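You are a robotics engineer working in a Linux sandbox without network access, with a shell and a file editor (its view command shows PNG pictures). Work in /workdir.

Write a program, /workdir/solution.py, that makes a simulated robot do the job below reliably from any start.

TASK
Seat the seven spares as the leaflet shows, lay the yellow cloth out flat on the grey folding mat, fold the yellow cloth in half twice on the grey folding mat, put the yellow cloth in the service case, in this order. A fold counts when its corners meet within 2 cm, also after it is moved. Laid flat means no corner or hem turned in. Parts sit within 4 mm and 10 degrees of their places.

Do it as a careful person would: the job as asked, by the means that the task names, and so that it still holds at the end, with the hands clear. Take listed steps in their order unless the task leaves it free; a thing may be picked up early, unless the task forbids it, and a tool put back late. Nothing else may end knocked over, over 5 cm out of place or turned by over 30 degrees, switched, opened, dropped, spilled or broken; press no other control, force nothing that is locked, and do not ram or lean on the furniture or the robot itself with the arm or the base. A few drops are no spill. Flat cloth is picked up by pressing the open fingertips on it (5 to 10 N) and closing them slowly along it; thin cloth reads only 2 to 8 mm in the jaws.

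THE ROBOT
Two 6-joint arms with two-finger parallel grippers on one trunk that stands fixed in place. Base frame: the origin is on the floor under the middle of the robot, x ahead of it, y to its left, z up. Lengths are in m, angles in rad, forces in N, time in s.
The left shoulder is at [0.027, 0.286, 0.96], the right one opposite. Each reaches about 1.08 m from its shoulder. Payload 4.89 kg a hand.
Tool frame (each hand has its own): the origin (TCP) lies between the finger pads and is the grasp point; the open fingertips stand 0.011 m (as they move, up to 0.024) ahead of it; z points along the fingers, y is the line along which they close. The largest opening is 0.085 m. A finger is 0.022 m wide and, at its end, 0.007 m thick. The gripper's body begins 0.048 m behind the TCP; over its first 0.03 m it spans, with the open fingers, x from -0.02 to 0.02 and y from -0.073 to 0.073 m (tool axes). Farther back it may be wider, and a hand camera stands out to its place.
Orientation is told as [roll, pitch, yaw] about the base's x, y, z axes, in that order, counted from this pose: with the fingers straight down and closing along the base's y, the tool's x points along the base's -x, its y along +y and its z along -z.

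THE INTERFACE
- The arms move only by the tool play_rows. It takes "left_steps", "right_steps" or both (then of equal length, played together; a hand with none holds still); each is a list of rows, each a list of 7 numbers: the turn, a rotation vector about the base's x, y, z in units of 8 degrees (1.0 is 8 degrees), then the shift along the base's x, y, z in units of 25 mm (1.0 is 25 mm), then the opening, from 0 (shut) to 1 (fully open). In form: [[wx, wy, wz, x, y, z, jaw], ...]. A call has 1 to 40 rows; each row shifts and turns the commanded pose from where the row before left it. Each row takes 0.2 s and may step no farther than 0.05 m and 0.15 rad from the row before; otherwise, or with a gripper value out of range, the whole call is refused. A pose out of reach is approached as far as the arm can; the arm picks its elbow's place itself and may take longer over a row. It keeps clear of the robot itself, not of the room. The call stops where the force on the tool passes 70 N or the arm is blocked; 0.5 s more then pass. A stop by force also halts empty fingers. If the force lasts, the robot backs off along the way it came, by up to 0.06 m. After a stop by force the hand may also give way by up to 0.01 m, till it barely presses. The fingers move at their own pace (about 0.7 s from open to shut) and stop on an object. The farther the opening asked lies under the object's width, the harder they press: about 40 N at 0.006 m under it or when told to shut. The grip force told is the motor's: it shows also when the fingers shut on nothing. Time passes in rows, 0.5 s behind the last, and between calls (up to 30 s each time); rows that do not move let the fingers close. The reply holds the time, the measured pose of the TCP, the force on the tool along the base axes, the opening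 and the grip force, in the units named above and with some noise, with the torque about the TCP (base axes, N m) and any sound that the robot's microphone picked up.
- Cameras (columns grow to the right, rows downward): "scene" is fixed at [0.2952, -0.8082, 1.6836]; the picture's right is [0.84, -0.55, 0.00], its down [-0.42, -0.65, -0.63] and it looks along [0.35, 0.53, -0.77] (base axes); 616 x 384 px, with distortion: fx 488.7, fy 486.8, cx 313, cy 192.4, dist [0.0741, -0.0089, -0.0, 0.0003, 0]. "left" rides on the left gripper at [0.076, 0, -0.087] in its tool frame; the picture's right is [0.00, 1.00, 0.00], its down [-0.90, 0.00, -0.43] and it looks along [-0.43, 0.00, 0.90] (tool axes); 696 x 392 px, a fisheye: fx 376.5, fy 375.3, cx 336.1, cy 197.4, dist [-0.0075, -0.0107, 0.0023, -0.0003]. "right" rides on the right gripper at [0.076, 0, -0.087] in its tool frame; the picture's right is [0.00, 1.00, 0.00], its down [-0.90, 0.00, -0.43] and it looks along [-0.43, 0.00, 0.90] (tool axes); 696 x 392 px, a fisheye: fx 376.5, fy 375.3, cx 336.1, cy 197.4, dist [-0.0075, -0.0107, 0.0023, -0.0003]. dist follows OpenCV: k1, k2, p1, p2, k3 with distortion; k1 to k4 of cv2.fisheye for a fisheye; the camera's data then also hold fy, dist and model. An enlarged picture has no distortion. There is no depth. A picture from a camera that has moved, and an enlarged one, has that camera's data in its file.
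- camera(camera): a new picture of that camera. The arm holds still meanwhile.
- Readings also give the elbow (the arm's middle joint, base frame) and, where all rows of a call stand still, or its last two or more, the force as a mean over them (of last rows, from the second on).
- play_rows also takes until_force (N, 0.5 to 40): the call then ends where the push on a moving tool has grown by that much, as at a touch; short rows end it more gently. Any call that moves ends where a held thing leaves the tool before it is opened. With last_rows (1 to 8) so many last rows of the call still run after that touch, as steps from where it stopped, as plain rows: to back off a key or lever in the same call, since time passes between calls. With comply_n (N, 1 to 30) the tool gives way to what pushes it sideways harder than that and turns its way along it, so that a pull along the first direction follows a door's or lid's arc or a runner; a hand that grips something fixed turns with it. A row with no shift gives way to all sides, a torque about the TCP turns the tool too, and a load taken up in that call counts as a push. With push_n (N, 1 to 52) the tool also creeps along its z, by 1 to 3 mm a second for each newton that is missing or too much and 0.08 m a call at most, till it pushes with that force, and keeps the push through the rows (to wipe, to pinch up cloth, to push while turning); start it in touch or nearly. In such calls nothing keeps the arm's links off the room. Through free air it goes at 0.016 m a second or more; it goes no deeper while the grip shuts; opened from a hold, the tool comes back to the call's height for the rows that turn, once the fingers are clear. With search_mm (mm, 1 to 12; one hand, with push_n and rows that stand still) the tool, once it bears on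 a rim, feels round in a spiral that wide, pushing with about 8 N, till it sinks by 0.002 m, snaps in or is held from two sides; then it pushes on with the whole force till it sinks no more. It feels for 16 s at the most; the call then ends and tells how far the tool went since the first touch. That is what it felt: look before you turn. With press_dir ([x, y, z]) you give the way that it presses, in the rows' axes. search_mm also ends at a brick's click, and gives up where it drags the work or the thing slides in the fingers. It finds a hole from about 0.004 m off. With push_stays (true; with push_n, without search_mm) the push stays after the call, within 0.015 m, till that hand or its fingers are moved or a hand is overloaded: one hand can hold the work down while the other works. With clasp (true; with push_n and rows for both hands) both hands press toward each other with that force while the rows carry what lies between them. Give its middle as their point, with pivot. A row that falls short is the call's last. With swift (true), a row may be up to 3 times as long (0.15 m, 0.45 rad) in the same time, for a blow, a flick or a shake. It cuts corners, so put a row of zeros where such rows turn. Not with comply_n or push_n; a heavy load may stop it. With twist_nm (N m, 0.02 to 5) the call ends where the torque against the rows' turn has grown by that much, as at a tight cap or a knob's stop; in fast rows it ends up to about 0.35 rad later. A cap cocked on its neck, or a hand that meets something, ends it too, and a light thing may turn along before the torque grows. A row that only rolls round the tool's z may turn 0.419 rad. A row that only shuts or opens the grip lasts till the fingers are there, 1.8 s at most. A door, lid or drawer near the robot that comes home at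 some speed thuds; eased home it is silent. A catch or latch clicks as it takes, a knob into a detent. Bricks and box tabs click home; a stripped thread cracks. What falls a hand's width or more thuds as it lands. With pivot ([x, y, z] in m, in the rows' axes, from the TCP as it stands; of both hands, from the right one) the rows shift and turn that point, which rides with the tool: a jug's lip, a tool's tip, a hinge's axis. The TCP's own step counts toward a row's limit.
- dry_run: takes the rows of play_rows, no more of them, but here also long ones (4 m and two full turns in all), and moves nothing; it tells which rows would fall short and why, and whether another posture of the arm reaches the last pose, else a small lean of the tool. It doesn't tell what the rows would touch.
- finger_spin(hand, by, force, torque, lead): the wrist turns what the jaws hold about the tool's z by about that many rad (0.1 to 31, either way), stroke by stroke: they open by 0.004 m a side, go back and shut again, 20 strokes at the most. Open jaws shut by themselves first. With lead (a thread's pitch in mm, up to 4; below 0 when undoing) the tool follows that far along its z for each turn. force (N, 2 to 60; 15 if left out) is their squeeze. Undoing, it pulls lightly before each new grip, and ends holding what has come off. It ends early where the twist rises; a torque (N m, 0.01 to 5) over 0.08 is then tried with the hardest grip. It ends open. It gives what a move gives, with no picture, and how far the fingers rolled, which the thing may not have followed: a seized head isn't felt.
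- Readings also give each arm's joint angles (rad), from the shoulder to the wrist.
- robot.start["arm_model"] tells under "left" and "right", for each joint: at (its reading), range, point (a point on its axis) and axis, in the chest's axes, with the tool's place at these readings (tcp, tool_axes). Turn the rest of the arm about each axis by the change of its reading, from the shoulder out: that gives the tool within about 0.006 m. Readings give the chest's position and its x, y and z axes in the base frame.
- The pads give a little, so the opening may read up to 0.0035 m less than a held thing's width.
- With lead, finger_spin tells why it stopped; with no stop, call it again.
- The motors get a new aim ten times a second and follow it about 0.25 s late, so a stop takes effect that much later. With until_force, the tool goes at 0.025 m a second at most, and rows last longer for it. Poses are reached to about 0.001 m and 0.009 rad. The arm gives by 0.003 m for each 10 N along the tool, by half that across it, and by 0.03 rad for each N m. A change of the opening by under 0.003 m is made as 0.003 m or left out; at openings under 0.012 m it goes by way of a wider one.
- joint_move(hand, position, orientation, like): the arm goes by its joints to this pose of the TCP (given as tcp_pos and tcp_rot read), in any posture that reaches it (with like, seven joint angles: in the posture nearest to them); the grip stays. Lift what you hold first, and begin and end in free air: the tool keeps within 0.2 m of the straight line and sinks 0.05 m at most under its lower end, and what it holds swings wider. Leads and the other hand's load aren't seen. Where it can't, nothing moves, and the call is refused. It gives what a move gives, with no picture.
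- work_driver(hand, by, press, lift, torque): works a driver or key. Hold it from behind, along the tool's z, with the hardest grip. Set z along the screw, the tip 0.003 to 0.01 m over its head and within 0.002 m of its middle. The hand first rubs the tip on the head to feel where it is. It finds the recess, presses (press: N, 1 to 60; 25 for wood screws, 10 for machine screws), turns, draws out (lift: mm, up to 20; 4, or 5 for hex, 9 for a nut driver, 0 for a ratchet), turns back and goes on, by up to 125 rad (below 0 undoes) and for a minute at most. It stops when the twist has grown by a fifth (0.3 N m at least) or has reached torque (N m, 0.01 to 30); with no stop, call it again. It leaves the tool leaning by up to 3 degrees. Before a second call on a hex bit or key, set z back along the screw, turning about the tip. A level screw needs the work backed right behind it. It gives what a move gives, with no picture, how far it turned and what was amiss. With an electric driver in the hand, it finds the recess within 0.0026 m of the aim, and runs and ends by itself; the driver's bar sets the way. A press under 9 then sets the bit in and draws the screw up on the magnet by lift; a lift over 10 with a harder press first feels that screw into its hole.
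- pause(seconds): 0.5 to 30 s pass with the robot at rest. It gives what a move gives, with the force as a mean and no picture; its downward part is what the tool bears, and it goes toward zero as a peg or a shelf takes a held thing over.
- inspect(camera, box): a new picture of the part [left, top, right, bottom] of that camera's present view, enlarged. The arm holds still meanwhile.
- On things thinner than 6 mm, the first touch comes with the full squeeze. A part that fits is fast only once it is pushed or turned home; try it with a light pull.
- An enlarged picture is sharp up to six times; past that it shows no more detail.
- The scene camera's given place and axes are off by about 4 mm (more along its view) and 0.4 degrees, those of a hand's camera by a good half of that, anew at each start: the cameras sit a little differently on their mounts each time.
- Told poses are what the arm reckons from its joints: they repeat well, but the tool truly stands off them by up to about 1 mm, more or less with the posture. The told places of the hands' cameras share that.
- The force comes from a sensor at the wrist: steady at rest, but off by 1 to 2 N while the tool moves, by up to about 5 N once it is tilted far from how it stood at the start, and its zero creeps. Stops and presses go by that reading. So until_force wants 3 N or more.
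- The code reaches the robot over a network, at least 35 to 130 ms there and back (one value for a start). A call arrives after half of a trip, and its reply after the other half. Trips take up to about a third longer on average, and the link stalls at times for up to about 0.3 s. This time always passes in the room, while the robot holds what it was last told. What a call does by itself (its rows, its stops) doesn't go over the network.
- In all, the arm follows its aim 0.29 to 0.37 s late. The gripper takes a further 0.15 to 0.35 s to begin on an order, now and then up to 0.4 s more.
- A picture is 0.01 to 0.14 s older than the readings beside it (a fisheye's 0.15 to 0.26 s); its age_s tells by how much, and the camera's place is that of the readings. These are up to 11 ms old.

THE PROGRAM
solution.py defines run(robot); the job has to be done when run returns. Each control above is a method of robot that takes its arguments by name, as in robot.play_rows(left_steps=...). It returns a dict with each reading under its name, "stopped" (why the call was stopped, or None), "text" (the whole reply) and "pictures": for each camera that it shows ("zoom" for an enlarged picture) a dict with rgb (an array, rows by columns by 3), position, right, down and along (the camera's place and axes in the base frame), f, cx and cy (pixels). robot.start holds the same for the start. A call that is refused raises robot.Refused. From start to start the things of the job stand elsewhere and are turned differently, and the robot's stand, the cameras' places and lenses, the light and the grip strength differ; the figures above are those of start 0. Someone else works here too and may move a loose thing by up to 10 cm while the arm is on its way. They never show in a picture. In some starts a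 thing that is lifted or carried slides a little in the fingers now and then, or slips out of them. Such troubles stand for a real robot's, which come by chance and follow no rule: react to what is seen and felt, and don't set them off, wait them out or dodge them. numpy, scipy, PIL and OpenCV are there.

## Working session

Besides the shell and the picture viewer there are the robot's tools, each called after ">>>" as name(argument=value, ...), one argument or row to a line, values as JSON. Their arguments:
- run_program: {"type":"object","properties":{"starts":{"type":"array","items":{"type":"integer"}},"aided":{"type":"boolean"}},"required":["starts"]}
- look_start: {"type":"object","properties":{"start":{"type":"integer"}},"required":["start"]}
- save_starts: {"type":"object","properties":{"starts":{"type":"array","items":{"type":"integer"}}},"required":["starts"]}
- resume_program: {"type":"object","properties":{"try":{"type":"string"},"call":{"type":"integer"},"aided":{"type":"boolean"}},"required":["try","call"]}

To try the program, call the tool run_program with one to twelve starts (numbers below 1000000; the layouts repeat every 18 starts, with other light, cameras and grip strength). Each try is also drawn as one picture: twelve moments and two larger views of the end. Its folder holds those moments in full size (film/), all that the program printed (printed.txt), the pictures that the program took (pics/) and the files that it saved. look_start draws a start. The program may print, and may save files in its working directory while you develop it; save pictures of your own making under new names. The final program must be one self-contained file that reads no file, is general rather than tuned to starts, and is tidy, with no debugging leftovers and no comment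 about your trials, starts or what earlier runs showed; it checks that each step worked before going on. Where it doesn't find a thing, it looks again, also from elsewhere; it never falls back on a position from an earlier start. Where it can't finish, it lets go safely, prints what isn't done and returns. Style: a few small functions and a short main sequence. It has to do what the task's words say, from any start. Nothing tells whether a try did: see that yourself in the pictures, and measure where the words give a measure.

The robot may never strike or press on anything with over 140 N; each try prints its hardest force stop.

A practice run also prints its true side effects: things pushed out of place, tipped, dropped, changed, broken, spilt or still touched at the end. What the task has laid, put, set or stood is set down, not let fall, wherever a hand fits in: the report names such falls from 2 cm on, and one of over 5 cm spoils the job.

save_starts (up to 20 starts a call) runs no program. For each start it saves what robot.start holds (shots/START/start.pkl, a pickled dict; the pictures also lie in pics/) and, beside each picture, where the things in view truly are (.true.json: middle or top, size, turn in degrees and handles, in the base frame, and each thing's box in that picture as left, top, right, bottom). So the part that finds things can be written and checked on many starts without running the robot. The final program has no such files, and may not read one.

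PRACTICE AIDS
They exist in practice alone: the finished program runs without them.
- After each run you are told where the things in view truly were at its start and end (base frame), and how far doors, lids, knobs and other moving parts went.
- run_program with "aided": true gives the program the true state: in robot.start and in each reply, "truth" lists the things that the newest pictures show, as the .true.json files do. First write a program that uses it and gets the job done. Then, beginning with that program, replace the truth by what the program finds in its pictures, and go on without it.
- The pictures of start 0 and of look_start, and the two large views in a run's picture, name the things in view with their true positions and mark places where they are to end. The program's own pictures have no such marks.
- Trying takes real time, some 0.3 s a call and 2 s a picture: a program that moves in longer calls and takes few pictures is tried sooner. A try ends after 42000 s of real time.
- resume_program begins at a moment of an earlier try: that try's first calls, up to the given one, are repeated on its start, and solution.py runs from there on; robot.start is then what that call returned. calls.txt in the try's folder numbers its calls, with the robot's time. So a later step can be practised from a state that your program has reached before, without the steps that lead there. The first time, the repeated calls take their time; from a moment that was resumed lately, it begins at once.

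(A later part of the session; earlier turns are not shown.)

```bash
cd /workdir; cat src/d_see.py; cat src/e_flat.py
```

```text
# ---------------------------------------------------------------- seeing the cloth

CLOTH, CLOTH_TOP = 0.273, MAT_TOP + 0.002
SIDE = {'left': 1, 'right': -1}
Tip = namedtuple('Tip', 'at out flaw index', defaults=(0, 0))
Cloth = namedtuple('Cloth', 'outline area tips pic')


def cross(a, b):
    return a[..., 0] * b[..., 1] - a[..., 1] * b[..., 0]


def fit_line(points):
    """A point on the best line, its direction from the first point to the last, and the largest miss."""
    middle = points.mean(0)
    way = np.linalg.svd(points - middle, full_matrices=False)[2][0]
    return middle, way * np.sign(way @ (points[-1] - points[0])), abs(cross(points - middle, way)).max()


def meet(a, b):
    return a[0] + a[1] * cross(b[0] - a[0], b[1]) / (cross(a[1], b[1]) + 1e-9)


def tips_of(outline):
    """The outline's sharp turns; the flaw tells how unlike a true corner each one looks."""
    before, after = outline - np.roll(outline, 12, 0), np.roll(outline, -12, 0) - outline
    turn = np.arctan2(cross(before, after), (before * after).sum(1))
    tips = []
    for i in np.flatnonzero((turn > 0.6) & (turn == maximum_filter1d(turn, 25, mode='wrap'))):
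        a, b = (fit_line(outline.take(i + way * np.arange(4, 24), 0, mode='wrap')) for way in (-1, 1))
        angle = np.degrees(np.arccos(np.clip(a[1] @ b[1], -1, 1)))
        flaw = max(0, (angle - 98) / 10, (75 - angle) / 40) + norm(meet(a, b) - outline[i]) / 0.004 + max(a[2], b[2]) / 0.003
        tips.append(Tip(outline[i], -unit(a[1] + b[1]), min(flaw, 9), i))
    return tips


def trace(pic, mid, half, scene, px=0.0006):
    """The largest yellow patch near mid, with its outline anticlockwise in 1 mm steps; None if there is none."""
    places = grid(mid, half, px)
    mask = (paint(blur(sample(pic, places, CLOTH_TOP), 1), 'yellow') > 0.5) & ~off_limits(places, scene)
    _, patches = cv2.connectedComponents(cv2.morphologyEx(np.uint8(mask), cv2.MORPH_CLOSE, np.ones((5, 5))))
    sizes = np.bincount(patches[mask], minlength=1)
    if sizes.max() * px ** 2 < 0.005:
        return None
    border = cv2.findContours(np.uint8(patches == sizes.argmax()), cv2.RETR_EXTERNAL, cv2.CHAIN_APPROX_NONE)[0][0][:, 0]
    points = gaussian_filter1d(places[border[:, 1], border[:, 0]], 1, axis=0, mode='wrap')
    area = cross(points, np.roll(points, -1, 0)).sum() / 2
    points = points[::int(np.sign(area))]
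    way = np.r_[0, norm(np.diff(points, axis=0)).cumsum()]
    outline = np.c_[tuple(np.interp(np.arange(0, way[-1], 0.001), way, part) for part in points.T)]
    return Cloth(outline, abs(area) / CLOTH ** 2, tips_of(outline), pic)


def stand_by(arms, hand, scene):
    """Take an empty hand out of the other's way."""
    here, spot = arms.pos(hand), np.r_[np.maximum(scene.mat[:2] + [-0.15, SIDE[hand] * 0.38], [0.42, -1]), TABLE + 0.26]
    if norm(here - spot) > 0.02:
        arms.go(hand, dict(p=[*here[:2], max(here[2], TABLE + 0.2)]), dict(p=spot, yaw=0))


def see_cloth(arms, scene, at, hand='left', radius=0.24):
    """The cloth from above, the view centred on it; None if it is not near at."""
    for _ in range(3):
        arms.jaw[hand] = OPEN
        cloth = trace(arms.view(hand, np.r_[at[:2], CLOTH_TOP], radius, 0.16 + radius, back=0.33 * radius), at, radius + 0.04, scene)
        if cloth is None:
            return None
        middle = (cloth.outline.min(0) + cloth.outline.max(0)) / 2
        pixels = project(cloth.pic, np.c_[cloth.outline, np.full(len(cloth.outline), CLOTH_TOP)])
        if pixels.min() > 8 and (pixels < np.subtract(cloth.pic['rgb'].shape[1::-1], 8)).all() and norm(middle - at[:2]) < 0.09:
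            break
        at = middle
    draw(arms, cloth, middle, hand)  #D
    return cloth


def find_cloth(arms, scene, at):
    """The cloth near at or anywhere else on the table."""
    places = [at, *placed([[0, 0.28], [0, 0], [0.15, 0.3], [0, -0.3], [0, -0.6], [0, 0.55]], scene.mat)]
    for place in places:
        hand = 'left' if place[1] > scene.mat[1] - 0.2 else 'right'
        stand_by(arms, HANDS[hand == 'left'], scene)
        cloth = see_cloth(arms, scene, place, hand)
        if cloth:
            return cloth
    raise Unfinished('the cloth was not found')


def corners_of(cloth):
    """Where the cloth's four sides would meet: near right, far right, far left, near left."""
    centre, _, turn = cv2.minAreaRect(np.float32(cloth.outline))
    sides = []
    for way in wrap(turn, 90) + np.array([180, -90, 0, 90]):
        out, across = local(cloth.outline, np.r_[centre, way]).T
        on_side = np.flatnonzero((out > 0) & (abs(across) < 0.7 * abs(across).max()))
        sides.append(fit_line(cloth.outline[on_side]))
    return np.array([meet(a, b) for a, b in zip(sides, sides[1:] + sides[:1])])


def hem_at(a, b, part):
    """A place on the side from corner a to the next corner b."""
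    return Tip(a + part * (b - a), turned(unit(b - a), -90))


def seams(cloth, px=0.0006):
    """Places inside the outline where an edge that lies on top shows as a line."""
    places = grid(cloth.outline.mean(0), 0.18, px)
    inside = cv2.fillPoly(np.zeros(places.shape[:2], np.uint8), [np.int32((cloth.outline - places[0, 0])[:, ::-1] / px)], 1)
    depth = cv2.distanceTransform(inside, cv2.DIST_L2, 3) * px
    shade, core = np.log(np.nan_to_num(sample(cloth.pic, places, CLOTH_TOP)[..., :2].mean(-1)) + 10), np.float32(depth > 0.003)
    shade, lines = core * (shade - blur(core * shade, 8) / (blur(core, 8) + 1e-6)), 0
    for turn in range(0, 180, 15):
        u, v = np.moveaxis(turned(np.dstack(np.mgrid[-20:21, -20:21]), turn), -1, 0)
        bell = np.exp(-(u / 10) ** 2 - (v / 1.7) ** 2)
        step, ridge = v * bell, (v ** 2 - np.average(v ** 2, weights=bell)) * bell
        lines = np.maximum(lines, np.hypot(*[cv2.filter2D(shade, -1, kernel / abs(kernel).sum()) for kernel in (step, ridge)]))
    return places[(depth > 0.006) & (lines > 3.5 * np.median(lines[depth > 0.006]))]


def flaws(cloth, limit=0.012):
    """The corners and stretches of hem that are turned in; each one's flaw tells how far in it reaches."""
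    corners, points = corners_of(cloth), np.vstack([cloth.outline, seams(cloth)])
    outs = turned(unit(np.roll(corners, -1, 0) - corners), -90)
    depths = ((corners - points[:, None]) * outs).sum(-1)
    size = depths.min(1) * (1 + (np.arange(len(points)) < len(cloth.outline))) * (depths.min(1) < 0.06)
    found = []
    while size.max() > limit:
        k = size.argmax()
        sides = depths[k] < depths[k].min() + 0.025
        found.append(Tip(points[k] + depths[k, sides] @ outs[sides], unit(outs[sides].sum(0)), size[k] * np.sqrt(sides.sum())))
        size[norm(points - points[k]) < 0.05] = 0
    log('   flaws', [(t.at.round(3).tolist(), round(heading(t.out)), round(t.flaw * 1000)) for t in found], 'sides', sides_of(corners).round(4), 'diag', norm(corners[:2] - corners[2:]).round(3))  #D
    return found


def sides_of(corners):
    return norm(corners - np.roll(corners, -1, 0))


def edge_near(arms, hand, tip):
    """The cloth's outermost point at a tip, from close by; None if no edge is there any more."""
    pic, pose = arms.look(hand, np.r_[tip.at, CLOTH_TOP], 0.04), np.r_[tip.at, heading(tip.out)]
    steps = np.dstack(np.mgrid[-0.03:0.02:0.0004, -0.013:0.013:0.0004])
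    image = np.nan_to_num(blur(sample(pic, placed(steps, pose), CLOTH_TOP), 1))
    yellow = paint(image, 'yellow') > 0.5
    yellow &= image[..., 0] > 0.45 * np.percentile(yellow * image[..., 0], 97)
    covered = yellow.sum(1) > 3
    ends = [end for end in np.flatnonzero(covered[:-1] & ~covered[1:]) if covered[max(0, end - 9):end].sum() == 9]
    log('   edge', hand, (steps[ends, 0, 0] * 1000).round(1))  #D
    if not ends:
        return None
    last = slice(ends[0] - 9, ends[0])
    return tip._replace(at=placed([steps[ends[0], 0, 0], steps[last][yellow[last]][:, 1].mean()], pose))


def draw(arms, cloth, mid, tag):  #D
    im = np.nan_to_num(sample(cloth.pic, grid(mid, 0.21, 0.0006), CLOTH_TOP)).astype(np.uint8)[..., ::-1].copy()  #D
    cr = lambda p: tuple(int(v) for v in ((np.asarray(p)[:2] - mid[:2]) / 0.0006 + 350)[::-1])  #D
    for t in cloth.tips: cv2.circle(im, cr(t.at), 9, (255, 0, 0), 2); cv2.putText(im, '%.1f' % t.flaw, cr(t.at + 0.02 * t.out - [-0.005, 0.015]), 0, 1, (255, 255, 255), 3)  #D
    tr = (arms.thing('yellow cloth') or [None])[0]  #D
    for c in tr['own_corners'] if tr else []: cv2.circle(im, cr(c), 7, (0, 0, 255), -1); cv2.putText(im, '%d' % round((c[2] - 0.743) * 1000), cr(np.add(c, [0.008, 0.005, 0])), 0, 0.9, (0, 0, 255), 2)  #D
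    cv2.imwrite('sv_%03d_%s.jpg' % (arms.n, tag), im); pickle.dump((cloth.pic, tr, mid), open('sv_%03d_%s.pkl' % (arms.n, tag), 'wb'))  #D
    log('   cloth', arms.n, tag, 'area %.2f' % cloth.area, tr and tr['lies_open'], tr and tr['own_corners'])  #D


# ---------------------------------------------------------------- handling the cloth

BITE, CREASE_BITE = 0.037, 0.025


def cloth_place(scene):
    """Where the flat cloth's middle is to be: on the mat, a little toward where both arms reach best."""
    return scene.mat[:2] + [np.clip(0.3 * (0.6 - scene.mat[0]), -0.012, 0.012), 0]


def far_yaws(scene):
    """The hands' yaws at the far hem. Where the right one must lean, its camera is turned away from the case."""
    return dict(left=-90, right=90 if reaches('right', np.r_[cloth_place(scene) + [0.12, -0.085], TABLE + 0.05], 90, 6) else -90)


def finger_goal(hand, tip, yaw, inside, z, opening, slant):
    """The goal with the outer fingertip inside a tip of the cloth, the lower one z over the mat and the hand slanted outward.
    The slant gives way to the trunk and to the arm's reach."""
    side = np.sign(along(yaw + 90) @ tip.out)
    out = side * along(yaw + 90)
    if (slant * out)[0] < -5:
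        slant = np.clip(slant, *np.array([-1, 1]) * np.interp(tip.at[0] - inside * out[0], [0.37, 0.47], [18, 45]))
    toward = np.sign(along(yaw) @ (tip.at - ARM_ROOT[hand][:2]))
    slants = np.linspace(slant, np.clip(slant, -10, 10), 20)
    for pitch, slant in [(0, less) for less in slants] + [(toward * pitch, slants[-1]) for pitch in range(51)]:
        frame = axes(yaw, pitch, -side * slant)
        middle = tip.at - out * (inside + opening / 2 * np.cos(np.radians(slant)))
        rise = z + (opening / 2 + 0.007) * abs(frame[2, 1]) + 0.008 * abs(frame[2, 0])
        point = np.r_[middle, MAT_TOP + rise] - frame[:, 2] * tip_ahead(opening)
        if reaches(hand, point + [0, 0, 0.025], yaw, pitch, -side * slant):
            break
    return dict(p=point, yaw=yaw, tilt=(pitch, -side * slant), w=opening)


def fingers(grips, inside, z, opening=0, slant=0, **leg):
    """A leg of finger goals for grips, which give each hand its tip and its yaw."""
    return {**{hand: finger_goal(hand, *grip, inside, z, opening, slant) for hand, grip in grips.items()}, **leg}


def each(hands, n=None, **goal):
    return {**dict.fromkeys(hands, goal), 'n': n} if n else dict.fromkeys(hands, goal)


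def has_cloth(arms, *hands):
    return all(arms.jaw[hand] == 0 and arms.width(hand) > 0.0009 for hand in hands)


def hand_yaw(hand, tip, usual, scene):
    """The yaw that closes the fingers most nearly across a tip, near the usual one, and what it costs in awkwardness."""
    points = obstacles(scene)

    def cost(yaw):
        pitch = abs(lean(hand, np.r_[tip.at, MAT_TOP + 0.05], yaw, level=True)[0])
        room = clearance(tip.at - 0.015 * tip.out, yaw, 0.042, MAT_TOP, scene)
        camera = norm(points - [*tip.at - 0.076 * along(yaw), TABLE + 0.11 - 0.0015 * pitch]).min()
        return (abs(wrap(yaw - 90 - heading(tip.out), 180)) / 30 + max(0, abs(yaw - usual) - 75) / 30 + max(0, pitch - 20) / 5
                + 9 * (room < 0.003) + 9 * (camera < 0.035))

    yaws = -35 * SIDE[hand] + wrap(heading(tip.out) + np.arange(0, 360, 15) + 35 * SIDE[hand])
    return min((cost(yaw), yaw) for yaw in yaws if abs(yaw + 35 * SIDE[hand]) < 145)[::-1]


def hover(arms, goals):
    """Bring hands from wherever they are to 5 cm over their goals; tells whether they got there."""
    far = [hand for hand, goal in goals.items() if norm((arms.pos(hand) - goal['p'])[:2]) > 0.06]
    rise = {hand: dict(by=[0, 0, max(0, TABLE + 0.16 - arms.pos(hand)[2])]) for hand in far}
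    high = {hand: dict(goals[hand], by=[0, 0, 0.14]) for hand in far}
    return arms.move(*([rise, high] if far else []), {hand: dict(goal, by=[0, 0, 0.05]) for hand, goal in goals.items()})


def pinch(arms, grips, bite=BITE, layers=1, force=7):
    """Pinch the cloth at its edge: one finger presses on it while the other ploughs the edge up against that one."""
    opening = bite + 0.003
    slant = np.degrees(0.0012 * layers / (opening + 0.007))
    for _ in range(3):
        empty = {hand: grip for hand, grip in grips.items() if not has_cloth(arms, hand)}
        if not hover(arms, fingers(empty, -0.003, 0.004, opening, slant)):
            return False
        empty = {hand: (edge_near(arms, hand, tip), yaw) for hand, (tip, yaw) in empty.items()}
        if any(tip is None for tip, _ in empty.values()):
            return False
        arms.move(*[fingers(empty, -0.003, z, opening, slant, step=step) for z, step in ((0.028, 0.045), (0.009, 0.01), (0.003, 0.0021))])
        arms.move(each(empty, 4), fingers(empty, bite - 0.014, 0.003, 0.014, slant, n=5), each(empty, w=0), push_n=force)
        arms.say('shut', *empty)  #D
        arms.move(each(empty, 2, by=[0, 0, 0.02 / layers]))
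        arms.say('pinch', *empty)  #D
        if has_cloth(arms, *grips):
            return True
    return False


def gather(arms, grips):
    """Pinch up a ridge of flat cloth between the fingers; tells whether all hands hold one."""
    for _ in range(3):
        empty = {hand: grip for hand, grip in grips.items() if not has_cloth(arms, hand)}
        if not hover(arms, fingers(empty, -0.021, 0.004, 0.042)):
            return False
        arms.move(fingers(empty, -0.021, 0.012, 0.042, step=0.015), fingers(empty, -0.021, 0.004, 0.042, n=3))
        arms.move(each(empty, 4), each(empty, 7, w=0.014), each(empty, w=0), push_n=7)
        arms.move(each(empty, 2, by=[0, 0, 0.02]))
        arms.say('gathered', *empty)  #D
        if has_cloth(arms, *grips):
            return True
    return False


def release(arms):
    """Lower whatever holds the cloth to the table, open it and lift it clear."""
    for hand in HANDS:
        if arms.jaw[hand] == 0:
            if has_cloth(arms, hand) and arms.pos(hand)[2] > TABLE + 0.05:
                arms.go(hand, dict(p=[*arms.pos(hand)[:2], TABLE + 0.04]), step=0.005, until_force=4)
            arms.go(hand, dict(w=0.04), dict(by=[0, 0, 0.06]))


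def iron(arms, scene, tips):
    """At each tip, pin the cloth with one finger, skim outward with the other and press it down on what is turned up."""
    for tip in sorted(tips, key=lambda tip: (tip.at[1] > scene.mat[1] - 0.05, heading(tip.out))):
        hand = 'left' if tip.at[1] > scene.mat[1] - 0.05 else 'right'
        yaw, cost = hand_yaw(hand, tip._replace(at=tip.at + 0.01 * tip.out), arms.angles(hand)[0], scene)
        pin = np.clip(tip.flaw + 0.04, 0.06, 0.09)

        def spread(opening, z=0.002, skim=0.004, **leg):
            return fingers({hand: (tip, yaw)}, pin - opening, z, opening, -np.degrees(skim / (opening + 0.007)), **leg)

        stand_by(arms, HANDS[hand == 'left'], scene)
        log('   iron', hand, tip, round(yaw), round(cost, 1))  #D
        if cost < 6 and hover(arms, spread(0.016)):
            arms.move(spread(0.016, 0.015, step=0.02), spread(0.016, n=3))
            strokes = [spread(opening, n=3) for opening in np.linspace(0.016, pin - 0.012, 5)[1:]]
            arms.move(each([hand], 3), *strokes, each([hand], 2), spread(pin - 0.012, skim=0, n=4), each([hand], 3), push_n=6)
            arms.say('ironed', hand)  #D
            arms.move(each([hand], 3, by=[0, 0, 0.05]))


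# ---------------------------------------------------------------- laying the cloth flat

def trail(arms, scene, hand):
    """Let the cloth hang from one hand and draw it out along the mat; tells whether it is still held."""
    def at(y, z):
        return dict(p=[scene.mat[0] - 0.03, scene.mat[1] + y, z], yaw=0)

    here = arms.pos(hand)
    arms.go(hand, dict(p=[*(here[:2] + at(-0.12, 0)['p'][:2]) / 2, TABLE + 0.36]), at(-0.17, TABLE + 0.43), step=0.04)
    if has_cloth(arms, hand):
        arms.go(hand, at(-0.05, TABLE + 0.36), at(0.22, TABLE + 0.08), at(0.28, TABLE + 0.035), step=0.035)
    arms.say('trailed', hand)  #D
    return has_cloth(arms, hand)


def lay(arms, scene, by_corners):
    """Spread the cloth between both hands, let it hang before the table, draw it over the edge onto the mat and let go."""
    start, span = (arms.pos('left') + arms.pos('right'))[:2] / 2, (arms.pos('left') - arms.pos('right'))[:2]
    yaws = dict(left=-90, right=90) if by_corners else far_yaws(scene)
    width, turn = norm(span), wrap(heading(span) - 90)
    edge, (x, y) = scene.mat[0] - 0.218, cloth_place(scene)

    def both(x, z, y=y, skew=0):
        return {hand: dict(p=[*[x, y] + side * along(90 + skew) * width / 2, TABLE + z], yaw=yaws[hand]) for hand, side in SIDE.items()}

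    legs = []
    for part in 0.25, 0.5, 0.75, 1:
        at = start + part * ([edge + 0.1, y] - start)
        legs.append(both(at[0], min(0.34, 0.06 + 0.4 * part), at[1], (1 - part) * turn))
        for hand in HANDS:
            legs[-1][hand]['yaw'] += (1 - part) * (arms.angles(hand)[0] - yaws[hand])
    arms.move(*legs, step=0.04)
    if by_corners:
        width = max(width, 0.3)
        arms.move(both(edge + 0.1, 0.34), step=0.005, until_force=3)
        arms.say('taut', *HANDS)  #D
        width = arms.pos('left')[1] - arms.pos('right')[1] - 0.005
    log('   span %.3f' % width)  #D
    if has_cloth(arms, *HANDS):
        arms.move(both(edge - 0.04, 0.33), both(edge - 0.04, 0.14))
        arms.move(both(edge + 0.05, 0.08 if by_corners else 0.1), step=0.04)
    if by_corners:
        end, short = x + CLOTH / 2 - np.clip((CLOTH - width) / 2, 0.012, 0.035), both(x + 0.035, 0.05)
        yaws = dict(left=-45, right=45)
        arms.move(dict(short, step=0.035), both(end, 0.04), step=0.02)
    else:
        hems = {hand: (Tip(np.array([x + CLOTH / 2, y + side * width / 2]), along(0)), yaws[hand]) for hand, side in SIDE.items()}
        arms.move(fingers(hems, 0.1, 0.08, step=0.03), fingers(hems, BITE, 0.05, step=0.015))
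        arms.move(each(HANDS, w=OPEN), each(HANDS, 3), each(HANDS, 3, by=[0.02, 0, 0.02]))
    arms.say('laid', *HANDS)  #D


def near_hem(cloth, scene):
    """Grips on the near hem of a cloth that is nearly open, away from its corners, or None if the hands cannot get there."""
    near_right, _, _, near_left = corners_of(cloth)
    turn, length = heading(near_left - near_right) - 90, norm(near_left - near_right)
    tips = {hand: hem_at(near_left, near_right, 0.5 - side * 0.093 / length) for hand, side in SIDE.items()}
    fits = {hand: hand_yaw(hand, tip, far_yaws(scene)[hand] + turn, scene) for hand, tip in tips.items()}
    log('   hem', tips['left'].at, tips['right'].at, fits)  #D
    if length > 0.24 and max(cost for _, cost in fits.values()) < 3:
        return {hand: (tip, fits[hand][0]) for hand, tip in tips.items()}
    return None


def best_pair(cloth, scene, failed):
    """Grips at the two tips most like neighbouring corners, or None."""
    pairs = []
    for a, b in permutations(cloth.tips, 2):
        span = a.at - b.at
        if 0.18 < norm(span) < 0.3 and abs(wrap(heading(span) - 80)) < 90:
            beyond = cross(span, cloth.outline.mean(0) - b.at) < 0
            first, second = (a, b) if beyond else (b, a)
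            hem = np.roll(cloth.outline, -first.index, 0)[:(second.index - first.index) % len(cloth.outline)]
            cost = a.flaw + b.flaw + max(0, abs(norm(span) - CLOTH) - 0.005) / 0.015 + abs(wrap(heading(span) - 90)) / 60
            cost += abs(cross(hem - b.at, unit(span))).max() / 0.015 + 4 * (tries_at(a.at, failed) + tries_at(b.at, failed))
            pairs.append((cost + (not beyond), len(pairs), dict(left=a, right=b), heading(span)))
    for cost, _, tips, way in sorted(pairs)[:4]:
        fits = {hand: hand_yaw(hand, tip, way - 180 * (hand == 'left'), scene) for hand, tip in tips.items()}
        log('   pair %.1f' % cost, tips['left'].at, tips['right'].at, fits)  #D
        if max(cost for _, cost in fits.values()) < 3:
            return {hand: (tip, fits[hand][0]) for hand, tip in tips.items()}
    return None


def best_corner(cloth, scene, last, failed):
    """A grip for one hand at the likeliest corner, far from the last grip if there was one, or None."""
    grips = []
    for tip in cloth.tips:
        hand = 'left' if tip.at[1] > scene.mat[1] - 0.2 and norm(tip.at - ARM_ROOT['left'][:2]) < norm(tip.at - ARM_ROOT['right'][:2]) + 0.15 else 'right'
        yaw, cost = hand_yaw(hand, tip, 0, scene)
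        if cost < 8:
            cost += tip.flaw - sum(norm(tip.at - place) for place in last) / 0.02 + 9 * tries_at(tip.at, failed)
            grips.append((cost, len(grips), {hand: (tip, yaw)}))
    log('   corner', grips and min(grips))  #D
    return min(grips)[2] if grips else None


def neighbour(arms, scene):
    """With the cloth trailing from a corner in the left hand, a grip for the right at the next corner or the hem near it, or None."""
    held = arms.pos('left')[:2]
    cloth = see_cloth(arms, scene, held - [0, 0.2], 'right')
    if cloth is None or norm(cloth.outline - held).max() < 0.3:
        return None
    reach = norm(cloth.outline - held)
    axis, ring = unit(cloth.outline[reach.argmax()] - held), np.flatnonzero(abs(reach - 0.26) < 0.02)
    widest = ring[abs(cross(cloth.outline[ring] - held, axis)).argmax()]
    hem = hem_at(*cloth.outline.take([widest - 8, widest + 8], 0, mode='wrap'), 0.5)._replace(flaw=1.5)
    tip = min([hem] + [tip for tip in cloth.tips if 0.21 < norm(tip.at - held) < 0.28], key=lambda tip: tip.flaw)
    yaw, cost = hand_yaw('right', tip, heading(held - tip.at), scene)
    log('   neighbour', tip, yaw, cost)  #D
    return {'right': (tip, yaw)} if cost < 4 else None


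def in_place(cloth, scene):
    """Whether the cloth lies about square on the mat and within its edges."""
    corners = local(corners_of(cloth), scene.mat)
    return abs(corners).max() < 0.176 and abs(wrap(heading(corners[1] - corners[0]))) < 10


def lies_flat(cloth):
    return abs(sides_of(corners_of(cloth)) - CLOTH - 0.004).max() < 0.008 and not flaws(cloth, 0.016)


def flatten(arms, scene, at):
    """Lay the cloth out flat on the mat, taking it up again by better corners, and at last by a hem, until it is."""
    last, failed, areas = [], [], [0]
    for _ in range(30):
        cloth = find_cloth(arms, scene, at)
        at = cloth_place(scene)
        if cloth.area > 0.93 and in_place(cloth, scene):
            found = flaws(cloth)
            if 0 < len(found) <= 3:
                iron(arms, scene, found)
                cloth = find_cloth(arms, scene, at)
            if in_place(cloth, scene) and lies_flat(cloth):
                return cloth
        gaining = cloth.area > 0.5 and (len(areas) < 3 or cloth.area > min(0.85, max(areas[:-1]) + 0.05))
        hem = cloth.area > 0.85 and not failed and near_hem(cloth, scene)
        grips = hem or gaining and best_pair(cloth, scene, failed) or best_corner(cloth, scene, last, failed)
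        if not grips:
            break
        if len(grips) == 1:
            stand_by(arms, HANDS['left' in grips], scene)
        if not pinch(arms, grips):
            failed += [tip.at for hand, (tip, _) in grips.items() if not has_cloth(arms, hand)]
        elif len(grips) == 2:
            lay(arms, scene, not hem)
            last, failed, areas = [], [], areas + [cloth.area]
        else:
            last, failed, areas = [arms.pos(hand)[:2] for hand in grips if trail(arms, scene, hand) and 1], [], [0]
            grips = has_cloth(arms, 'left') and neighbour(arms, scene)
            if grips and pinch(arms, grips):
                lay(arms, scene, True)
                last = []
        release(arms)
    raise Unfinished('the cloth could not be laid flat')
```

```bash
cd /workdir; cat src/f_fold.py; cat src/x_dev.py src/x_v.py src/m_v2.py src/m_cloth.py; cat b.sh build.sh show.sh show2.sh
```

```text
# ---------------------------------------------------------------- folding and stowing the cloth

def lay_down(arms, grips, inside, z, slant):
    """Open the slanted hands with the lower fingers at rest, then draw them out from under the cloth's edge."""
    arms.move(fingers(grips, inside, z, 0.04, slant, n=4), each(grips, 5), fingers(grips, -0.014, z, 0.04, slant, n=5),
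              each(grips, 3), each(grips, 3, by=[0, 0, 0.04]))


def fold_once(arms, scene, cloth):
    """Lift the flat cloth by its middle line, so that its halves hang together, and drape it down toward the robot."""
    near_right, far_right, far_left, near_left = corners_of(cloth)
    line, yaws = ((near_left + far_left) / 2, (near_right + far_right) / 2), far_yaws(scene)
    turn, span = heading(line[0] - line[1]) - 90, 0.64 * norm(line[0] - line[1])
    if not gather(arms, {hand: (hem_at(*line, 0.5 - 0.32 * side), yaws[hand] + turn) for hand, side in SIDE.items()}):
        return
    x, y = scene.mat[:2] + np.clip([0.48 - scene.mat[0], 0.3 * (0.11 - scene.mat[1])], [-0.148, -0.02], [-0.04, 0.02])
    crease = {hand: (Tip(np.array([x, y + side * span / 2]), along(180)), yaws[hand]) for hand, side in SIDE.items()}
    arms.move(each(HANDS, 6, by=[0, 0, 0.11]), fingers(crease, 0.18, 0.125), step=0.02)
    if has_cloth(arms, *HANDS):
        arms.move(fingers(crease, 0.11, 0.09), fingers(crease, 0.055, 0.04, 0, 32), fingers(crease, 0.023, 0.014, 0, 45), step=0.015)
        arms.say('draped', *HANDS)  #D
        lay_down(arms, crease, 0.023, 0.014, 45)


def take_side(arms, cloth, part, layers):
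    """The right hand lifts the folded cloth's near edge, so that the left can slide a finger under its left side and take that."""
    near_right, _, far_left, near_left = corners_of(cloth)
    middle, hem = hem_at(far_left, near_left, 0.55), hem_at(far_left, near_left, 1 - part)
    yaw = heading(hem.out) - 90
    entry, hems = {'left': (middle, yaw)}, {'left': (hem, yaw)}
    crease = {'right': (hem_at(near_left, near_right, P.inset[layers] / norm(near_left - near_right)), yaw + 90)}
    if not (hover(arms, fingers(entry, -0.06, 0.05, 0.055, 45)) and pinch(arms, crease, P.hbite, layers)):
        return None
    arms.move(fingers(crease, P.inward, P.lift, 0, 40), step=0.01)
    arms.say('lifted', 'right')  #D
    if not has_cloth(arms, 'right'):
        return None
    arms.move(fingers(entry, -0.02, 0.03, 0.055, 45), fingers(entry, -0.015, 0.001, 0.055, 45), step=0.015)
    arms.move(fingers(entry, 0.018, 0.001, 0.055, 45), fingers(hems, 0.018, 0.002, 0.055, 45), step=0.006)
    if SNAP: snap(arms, 'left', np.r_[hem.at - 0.01 * hem.out, 0.76], 0.06, 'under')  #D
    arms.move(fingers(crease, 0.021, 0.004, 0, 40), step=0.01)
    arms.move(fingers(crease, 0.019, 0.003, 0.03, 40, n=4), each(crease, 3), fingers(crease, -0.011, 0.013, 0.03, 40, n=4),
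              each(crease, 3, by=[0, 0, 0.08]))
    arms.move(fingers(hems, 0.018, 0.0065, 0.014, 45, n=6), each(hems, w=0))
    arms.say('shut', 'left')  #D
    if SNAP: snap(arms, 'left', np.r_[hem.at - 0.01 * hem.out, 0.76], 0.06, 'held')  #D
    return hems if has_cloth(arms, 'left') else None


def fold_again(arms, scene, cloth):
    """Turn the doubled cloth's left half over onto its right half, like a page."""
    hems = take_side(arms, cloth, 0.8, 2)
    cloth = hems and see_cloth(arms, scene, cloth.outline.mean(0) - [0, 0.04], 'right', 0.2)
    if cloth:
        near_right, far_right, far_left, near_left = corners_of(cloth)
        out = unit(near_right + far_right - near_left - far_left)
        target = meet((hems['left'][0].at, out), (near_right, unit(far_right - near_right)))
        goal = {'left': (Tip(target, out), heading(out) + 90)}
        log('   target', target, heading(out))  #D
        stand_by(arms, 'right', scene)
        arms.move(fingers(hems, 0.044, 0.06, 0, 30), fingers(hems, 0.091, 0.1), fingers(goal, 0.127, 0.11, 0, 20), step=0.015)
        arms.move(fingers(goal, 0.067, 0.08, 0, P.slant), fingers(goal, P.inside, P.z, 0, P.slant), step=0.015)
        arms.say('over', 'left')  #D
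        if SNAP: snap(arms, 'left', arms.pos('left') - [0, 0, 0.03], 0.08, 'over')  #D
        arms.move(each(goal, w=0.05), each(goal, 3), fingers(goal, -0.01, 0.035, 0.05, P.slant, n=3), fingers(goal, -0.01, 0.08, 0.05, n=5))
P = SimpleNamespace(slant=30, z=0.025, inside=0.022, lift=0.048, inward=0.032, inset={2: 0.06, 4: 0.04}, part=0.5, over=0.175, hbite=0.025); SNAP = 0  #D


def stow(arms, scene, cloth):
    """Lift the folded cloth by its crease and drape it into the case's large compartment."""
    held = take_side(arms, cloth, P.part, 4)
    if held:
        arms.park('right')
        goal = {'left': (Tip(placed([-0.059, 0.075], scene.case), along(scene.case[2] + 90)), scene.case[2])}
        arms.move(fingers(held, 0.04, 0.07, 0, 45), fingers(held, 0.09, 0.165, 0, 50), step=0.015)
        arms.say('hangs', 'left')  #D
        if has_cloth(arms, 'left'):
            arms.move(*[{'left': dict(finger_goal('left', *goal['left'], P.over, z, 0, 45))} for z in (0.165, 0.13)], step=0.02)
            if SNAP: sideview(arms, arms.pos('left') - [0, 0, 0.08], 'hangs', 0.12)  #D
            arms.move(*[fingers(goal, inside, z, 0, 45) for inside, z in ((0.14, 0.105), (0.07, 0.07), (0.035, 0.04))], fingers(goal, 0.025, 0.02, 0, 40), step=0.012)
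            arms.say('stowed', 'left')  #D
            arms.move(fingers(goal, 0.025, 0.02, 0.035, 40, n=4), each(goal, 4), fingers(goal, -0.005, 0.035, 0.035, 40, n=5), each(goal, 4, by=[0, 0.02, 0.07]))
            stand_by(arms, 'left', scene)


def truth_gaps(arms):  #D
    for t in arms.thing('yellow cloth'):  #D
        C = np.array(t['own_corners']); P = (0, 1), (2, 3), (1, 2), (3, 0), (0, 2), (1, 3)  #D
        log('   GAPS', [round(norm(C[i] - C[j]) * 1000) for i, j in P], '2d', [round(norm((C[i] - C[j])[:2]) * 1000) for i, j in P], 'z', ((C[:, 2] - 0.743) * 1000).round(), t['lies_open'])  #D


def truth_cloth(arms, hand='left'):
    r = arms.robot.camera(camera='scene'); arms.n += 1; arms.truth = r.get('truth')
    t = arms.thing('yellow cloth')[0]
    return np.array(t['own_corners']), t['lies_open']


def square(C):
    m = C.mean(0)
    return {k: C[np.argmax((C - m)[:, :2] @ v)] for k, v in dict(nl=(-1, 1), nr=(-1, -1), fl=(1, 1), fr=(1, -1)).items()}


def snap(arms, hand, at, r, tag):
    pic = arms.look(hand, at, r)
    cv2.imwrite('sv_%03d_%s.jpg' % (arms.n, tag), pic['rgb'][::-1, ::-1, ::-1])
    t = arms.thing('yellow cloth')
    if t: log('   snap', arms.n, tag, t[0]['lies_open'], t[0]['own_corners'])


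def observe(arms, hand, at, yaw, dist=0.16, height=0.09, pitch=40):
    arms.go(hand, dict(p=[*(at[:2] - along(yaw) * dist), TABLE + height + 0.08], yaw=yaw, tilt=(pitch, 0), w=OPEN), dict(by=[0, 0, -0.08]))


def topview(arms, mat, tag, side=True):
    arms.move({'right': dict(p=[mat[0] - 0.15, mat[1] - 0.36, 1.0], yaw=0), 'left': dict(w=OPEN, by=[0, 0, 0.1])})
    pic = arms.view('left', np.r_[mat[:2], MAT_TOP], 0.23, 0.36, 0, back=0.06)
    im = np.nan_to_num(sample(pic, grid(mat, 0.2, 0.0005), 0.744)).astype(np.uint8)[..., ::-1].copy()
    t = arms.thing('yellow cloth')[0]; C = np.array(t['own_corners'])
    for j, c in enumerate(C):
        q = ((c[:2] - mat[:2]) / 0.0005 + 400)[::-1].astype(int); cv2.circle(im, tuple(q), 4, (0, 0, 255), -1); cv2.putText(im, '%d' % round((c[2] - 0.743) * 1000), tuple(q + [6, -6]), 0, 0.8, (255, 0, 0), 2)
    cv2.imwrite('sv_%03d_%s.jpg' % (arms.n, tag), im)
    pickle.dump((pic, t, mat), open('sv_%03d_%s.pkl' % (arms.n, tag), 'wb'))
    log('   top', arms.n, tag, t['lies_open'], C.tolist(), 'sides', norm(C - np.roll(C, 1, 0)).round(3), 'diag', norm(C - np.roll(C, 2, 0))[:2].round(3))
    if side: sideview(arms, np.r_[C.mean(0)[:2], 0.75], tag)
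    return C


def sideview(arms, p, tag, r=0.17):
    sc = arms.lens.get('scene')
    if sc is None: sc = arms.lens['scene'] = arms.robot.camera(camera='scene')['pictures']['scene']; arms.n += 1
    uv = project(sc, p); s = r / norm(p - sc['position']) * sc['f']
    b = np.clip([uv[0] - s * 1.2, uv[1] - s * 1.2, uv[0] + s * 1.2, uv[1] + s * 1.2], 0, [616, 384, 616, 384])
    r = arms.robot.inspect(camera='scene', box=[int(v) for v in b]); arms.n += 1; arms.truth = r.get('truth')
    cv2.imwrite('sv_%03d_%s_s.jpg' % (arms.n, tag), r['pictures']['zoom']['rgb'][..., ::-1])
    log('   side', arms.n, tag, [t['own_corners'] for t in arms.thing('yellow cloth')])
MAT_TOP = TABLE + 0.002


def resumed(robot, state):
    arms = Arms(robot)
    mat, leaflet, case, mount = state
    arms.mount = {h: np.array(m) for h, m in mount.items()}
    return arms, SimpleNamespace(mat=np.array(mat), leaflet=np.array(leaflet), case=np.array(case), loose=[], filled=7)


def variant():
    import fcntl
    with open('/workdir/queue.txt', 'r+') as f:
        fcntl.flock(f, fcntl.LOCK_EX); lines = f.read().split('\n'); f.seek(0); f.truncate(); f.write('\n'.join(lines[1:]))
    log('VARIANT', lines[0])
    return SimpleNamespace(**eval('dict(%s)' % lines[0]))


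def report(arms, scene, at, tag):
    cloth = find_cloth(arms, scene, at)
    flaws(cloth); truth_gaps(arms)
    log(tag, arms.n, round(arms.reading['clock']))
    return cloth


def report_case(arms, scene):
    cloth = see_cloth(arms, scene, placed([-0.059, 0], scene.case), 'right', 0.14)
    if cloth: flaws(cloth); log('   in case', local(cloth.outline, scene.case).min(0) + [0.059, 0], local(cloth.outline, scene.case).max(0) + [0.059, 0]); truth_gaps(arms)
    log('STOW', arms.n, round(arms.reading['clock']))
    sideview(arms, np.r_[placed([-0.059, 0], scene.case), 0.75], 'case', 0.1)


def run(robot):
    global SNAP
    vars(P).update(vars(variant())); SNAP = 1
    arms, scene = resumed(robot, STATE)
    cloth = report(arms, scene, scene.mat[:2] - [0.07, 0], 'START')
    if cloth.area > 0.4:
        fold_again(arms, scene, cloth); release(arms)
        cloth = report(arms, scene, scene.mat[:2] - [0.07, 0.07], 'FOLD2')
    stow(arms, scene, cloth); release(arms)
    report_case(arms, scene)


def run(robot):
    arms = Arms(robot)
    try:
        scene = survey(arms); scene.filled = 7
        pickle.dump((scene.mat, scene.leaflet, scene.case, arms.mount), open('scene.pkl', 'wb'))
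        cloth = flatten(arms, scene, placed([0, 0.28], scene.mat))
        log('FLAT', arms.n, arms.reading['clock'])
        cloth = fold(arms, scene, cloth, 1)
        log('FOLD1', arms.n, bool(cloth))
        cloth = cloth and fold(arms, scene, cloth, 2)
        log('FOLD2', arms.n, bool(cloth))
        log('STOW', cloth and stow(arms, scene, cloth), arms.n, arms.reading['clock'])
    except Unfinished as e:
        print('not done:', e); log('not done', e)
    except Exception:
        import traceback; log(traceback.format_exc()); print('BUG')
#!/bin/bash
./build.sh a_base.py b_see.py c_spares.py d_see.py e_flat.py $( [ -f src/f_fold.py ] && echo f_fold.py ) x_dev.py state.py "$@"
#!/bin/bash
# usage: build.sh files...   (dev build);  FINAL=1 build.sh files...
cd /workdir/src
if [ -n "$FINAL" ]; then cat "$@" | grep -v '#D$' > ../solution.py; else cat "$@" > ../solution.py; fi
cd ..; python3 -c "import ast;ast.parse(open('solution.py').read())" && wc -l solution.py
#!/bin/bash
cd /workdir; R=$(ls -d runs/0* | tail -1); echo $R; cut -c1-${3:-180} $R/log.txt; python3 dev/sheet.py ${1:-4} ${2:-450} $(ls $R/sv_*.jpg)
#!/bin/bash
# show2.sh NRUNS COLS WIDTH [skip first k pictures]
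cd /workdir; L=""
for R in $(ls -d runs/0* | tail -$1); do echo $R; grep -v "^VARIANT\|^START\|   edge" $R/log.txt | tail -n +4 | cut -c1-170; L="$L $(ls $R/sv_*.jpg | tail -n +$((${4:-1}+1)))"; done
python3 dev/sheet.py $2 $3 $L
```

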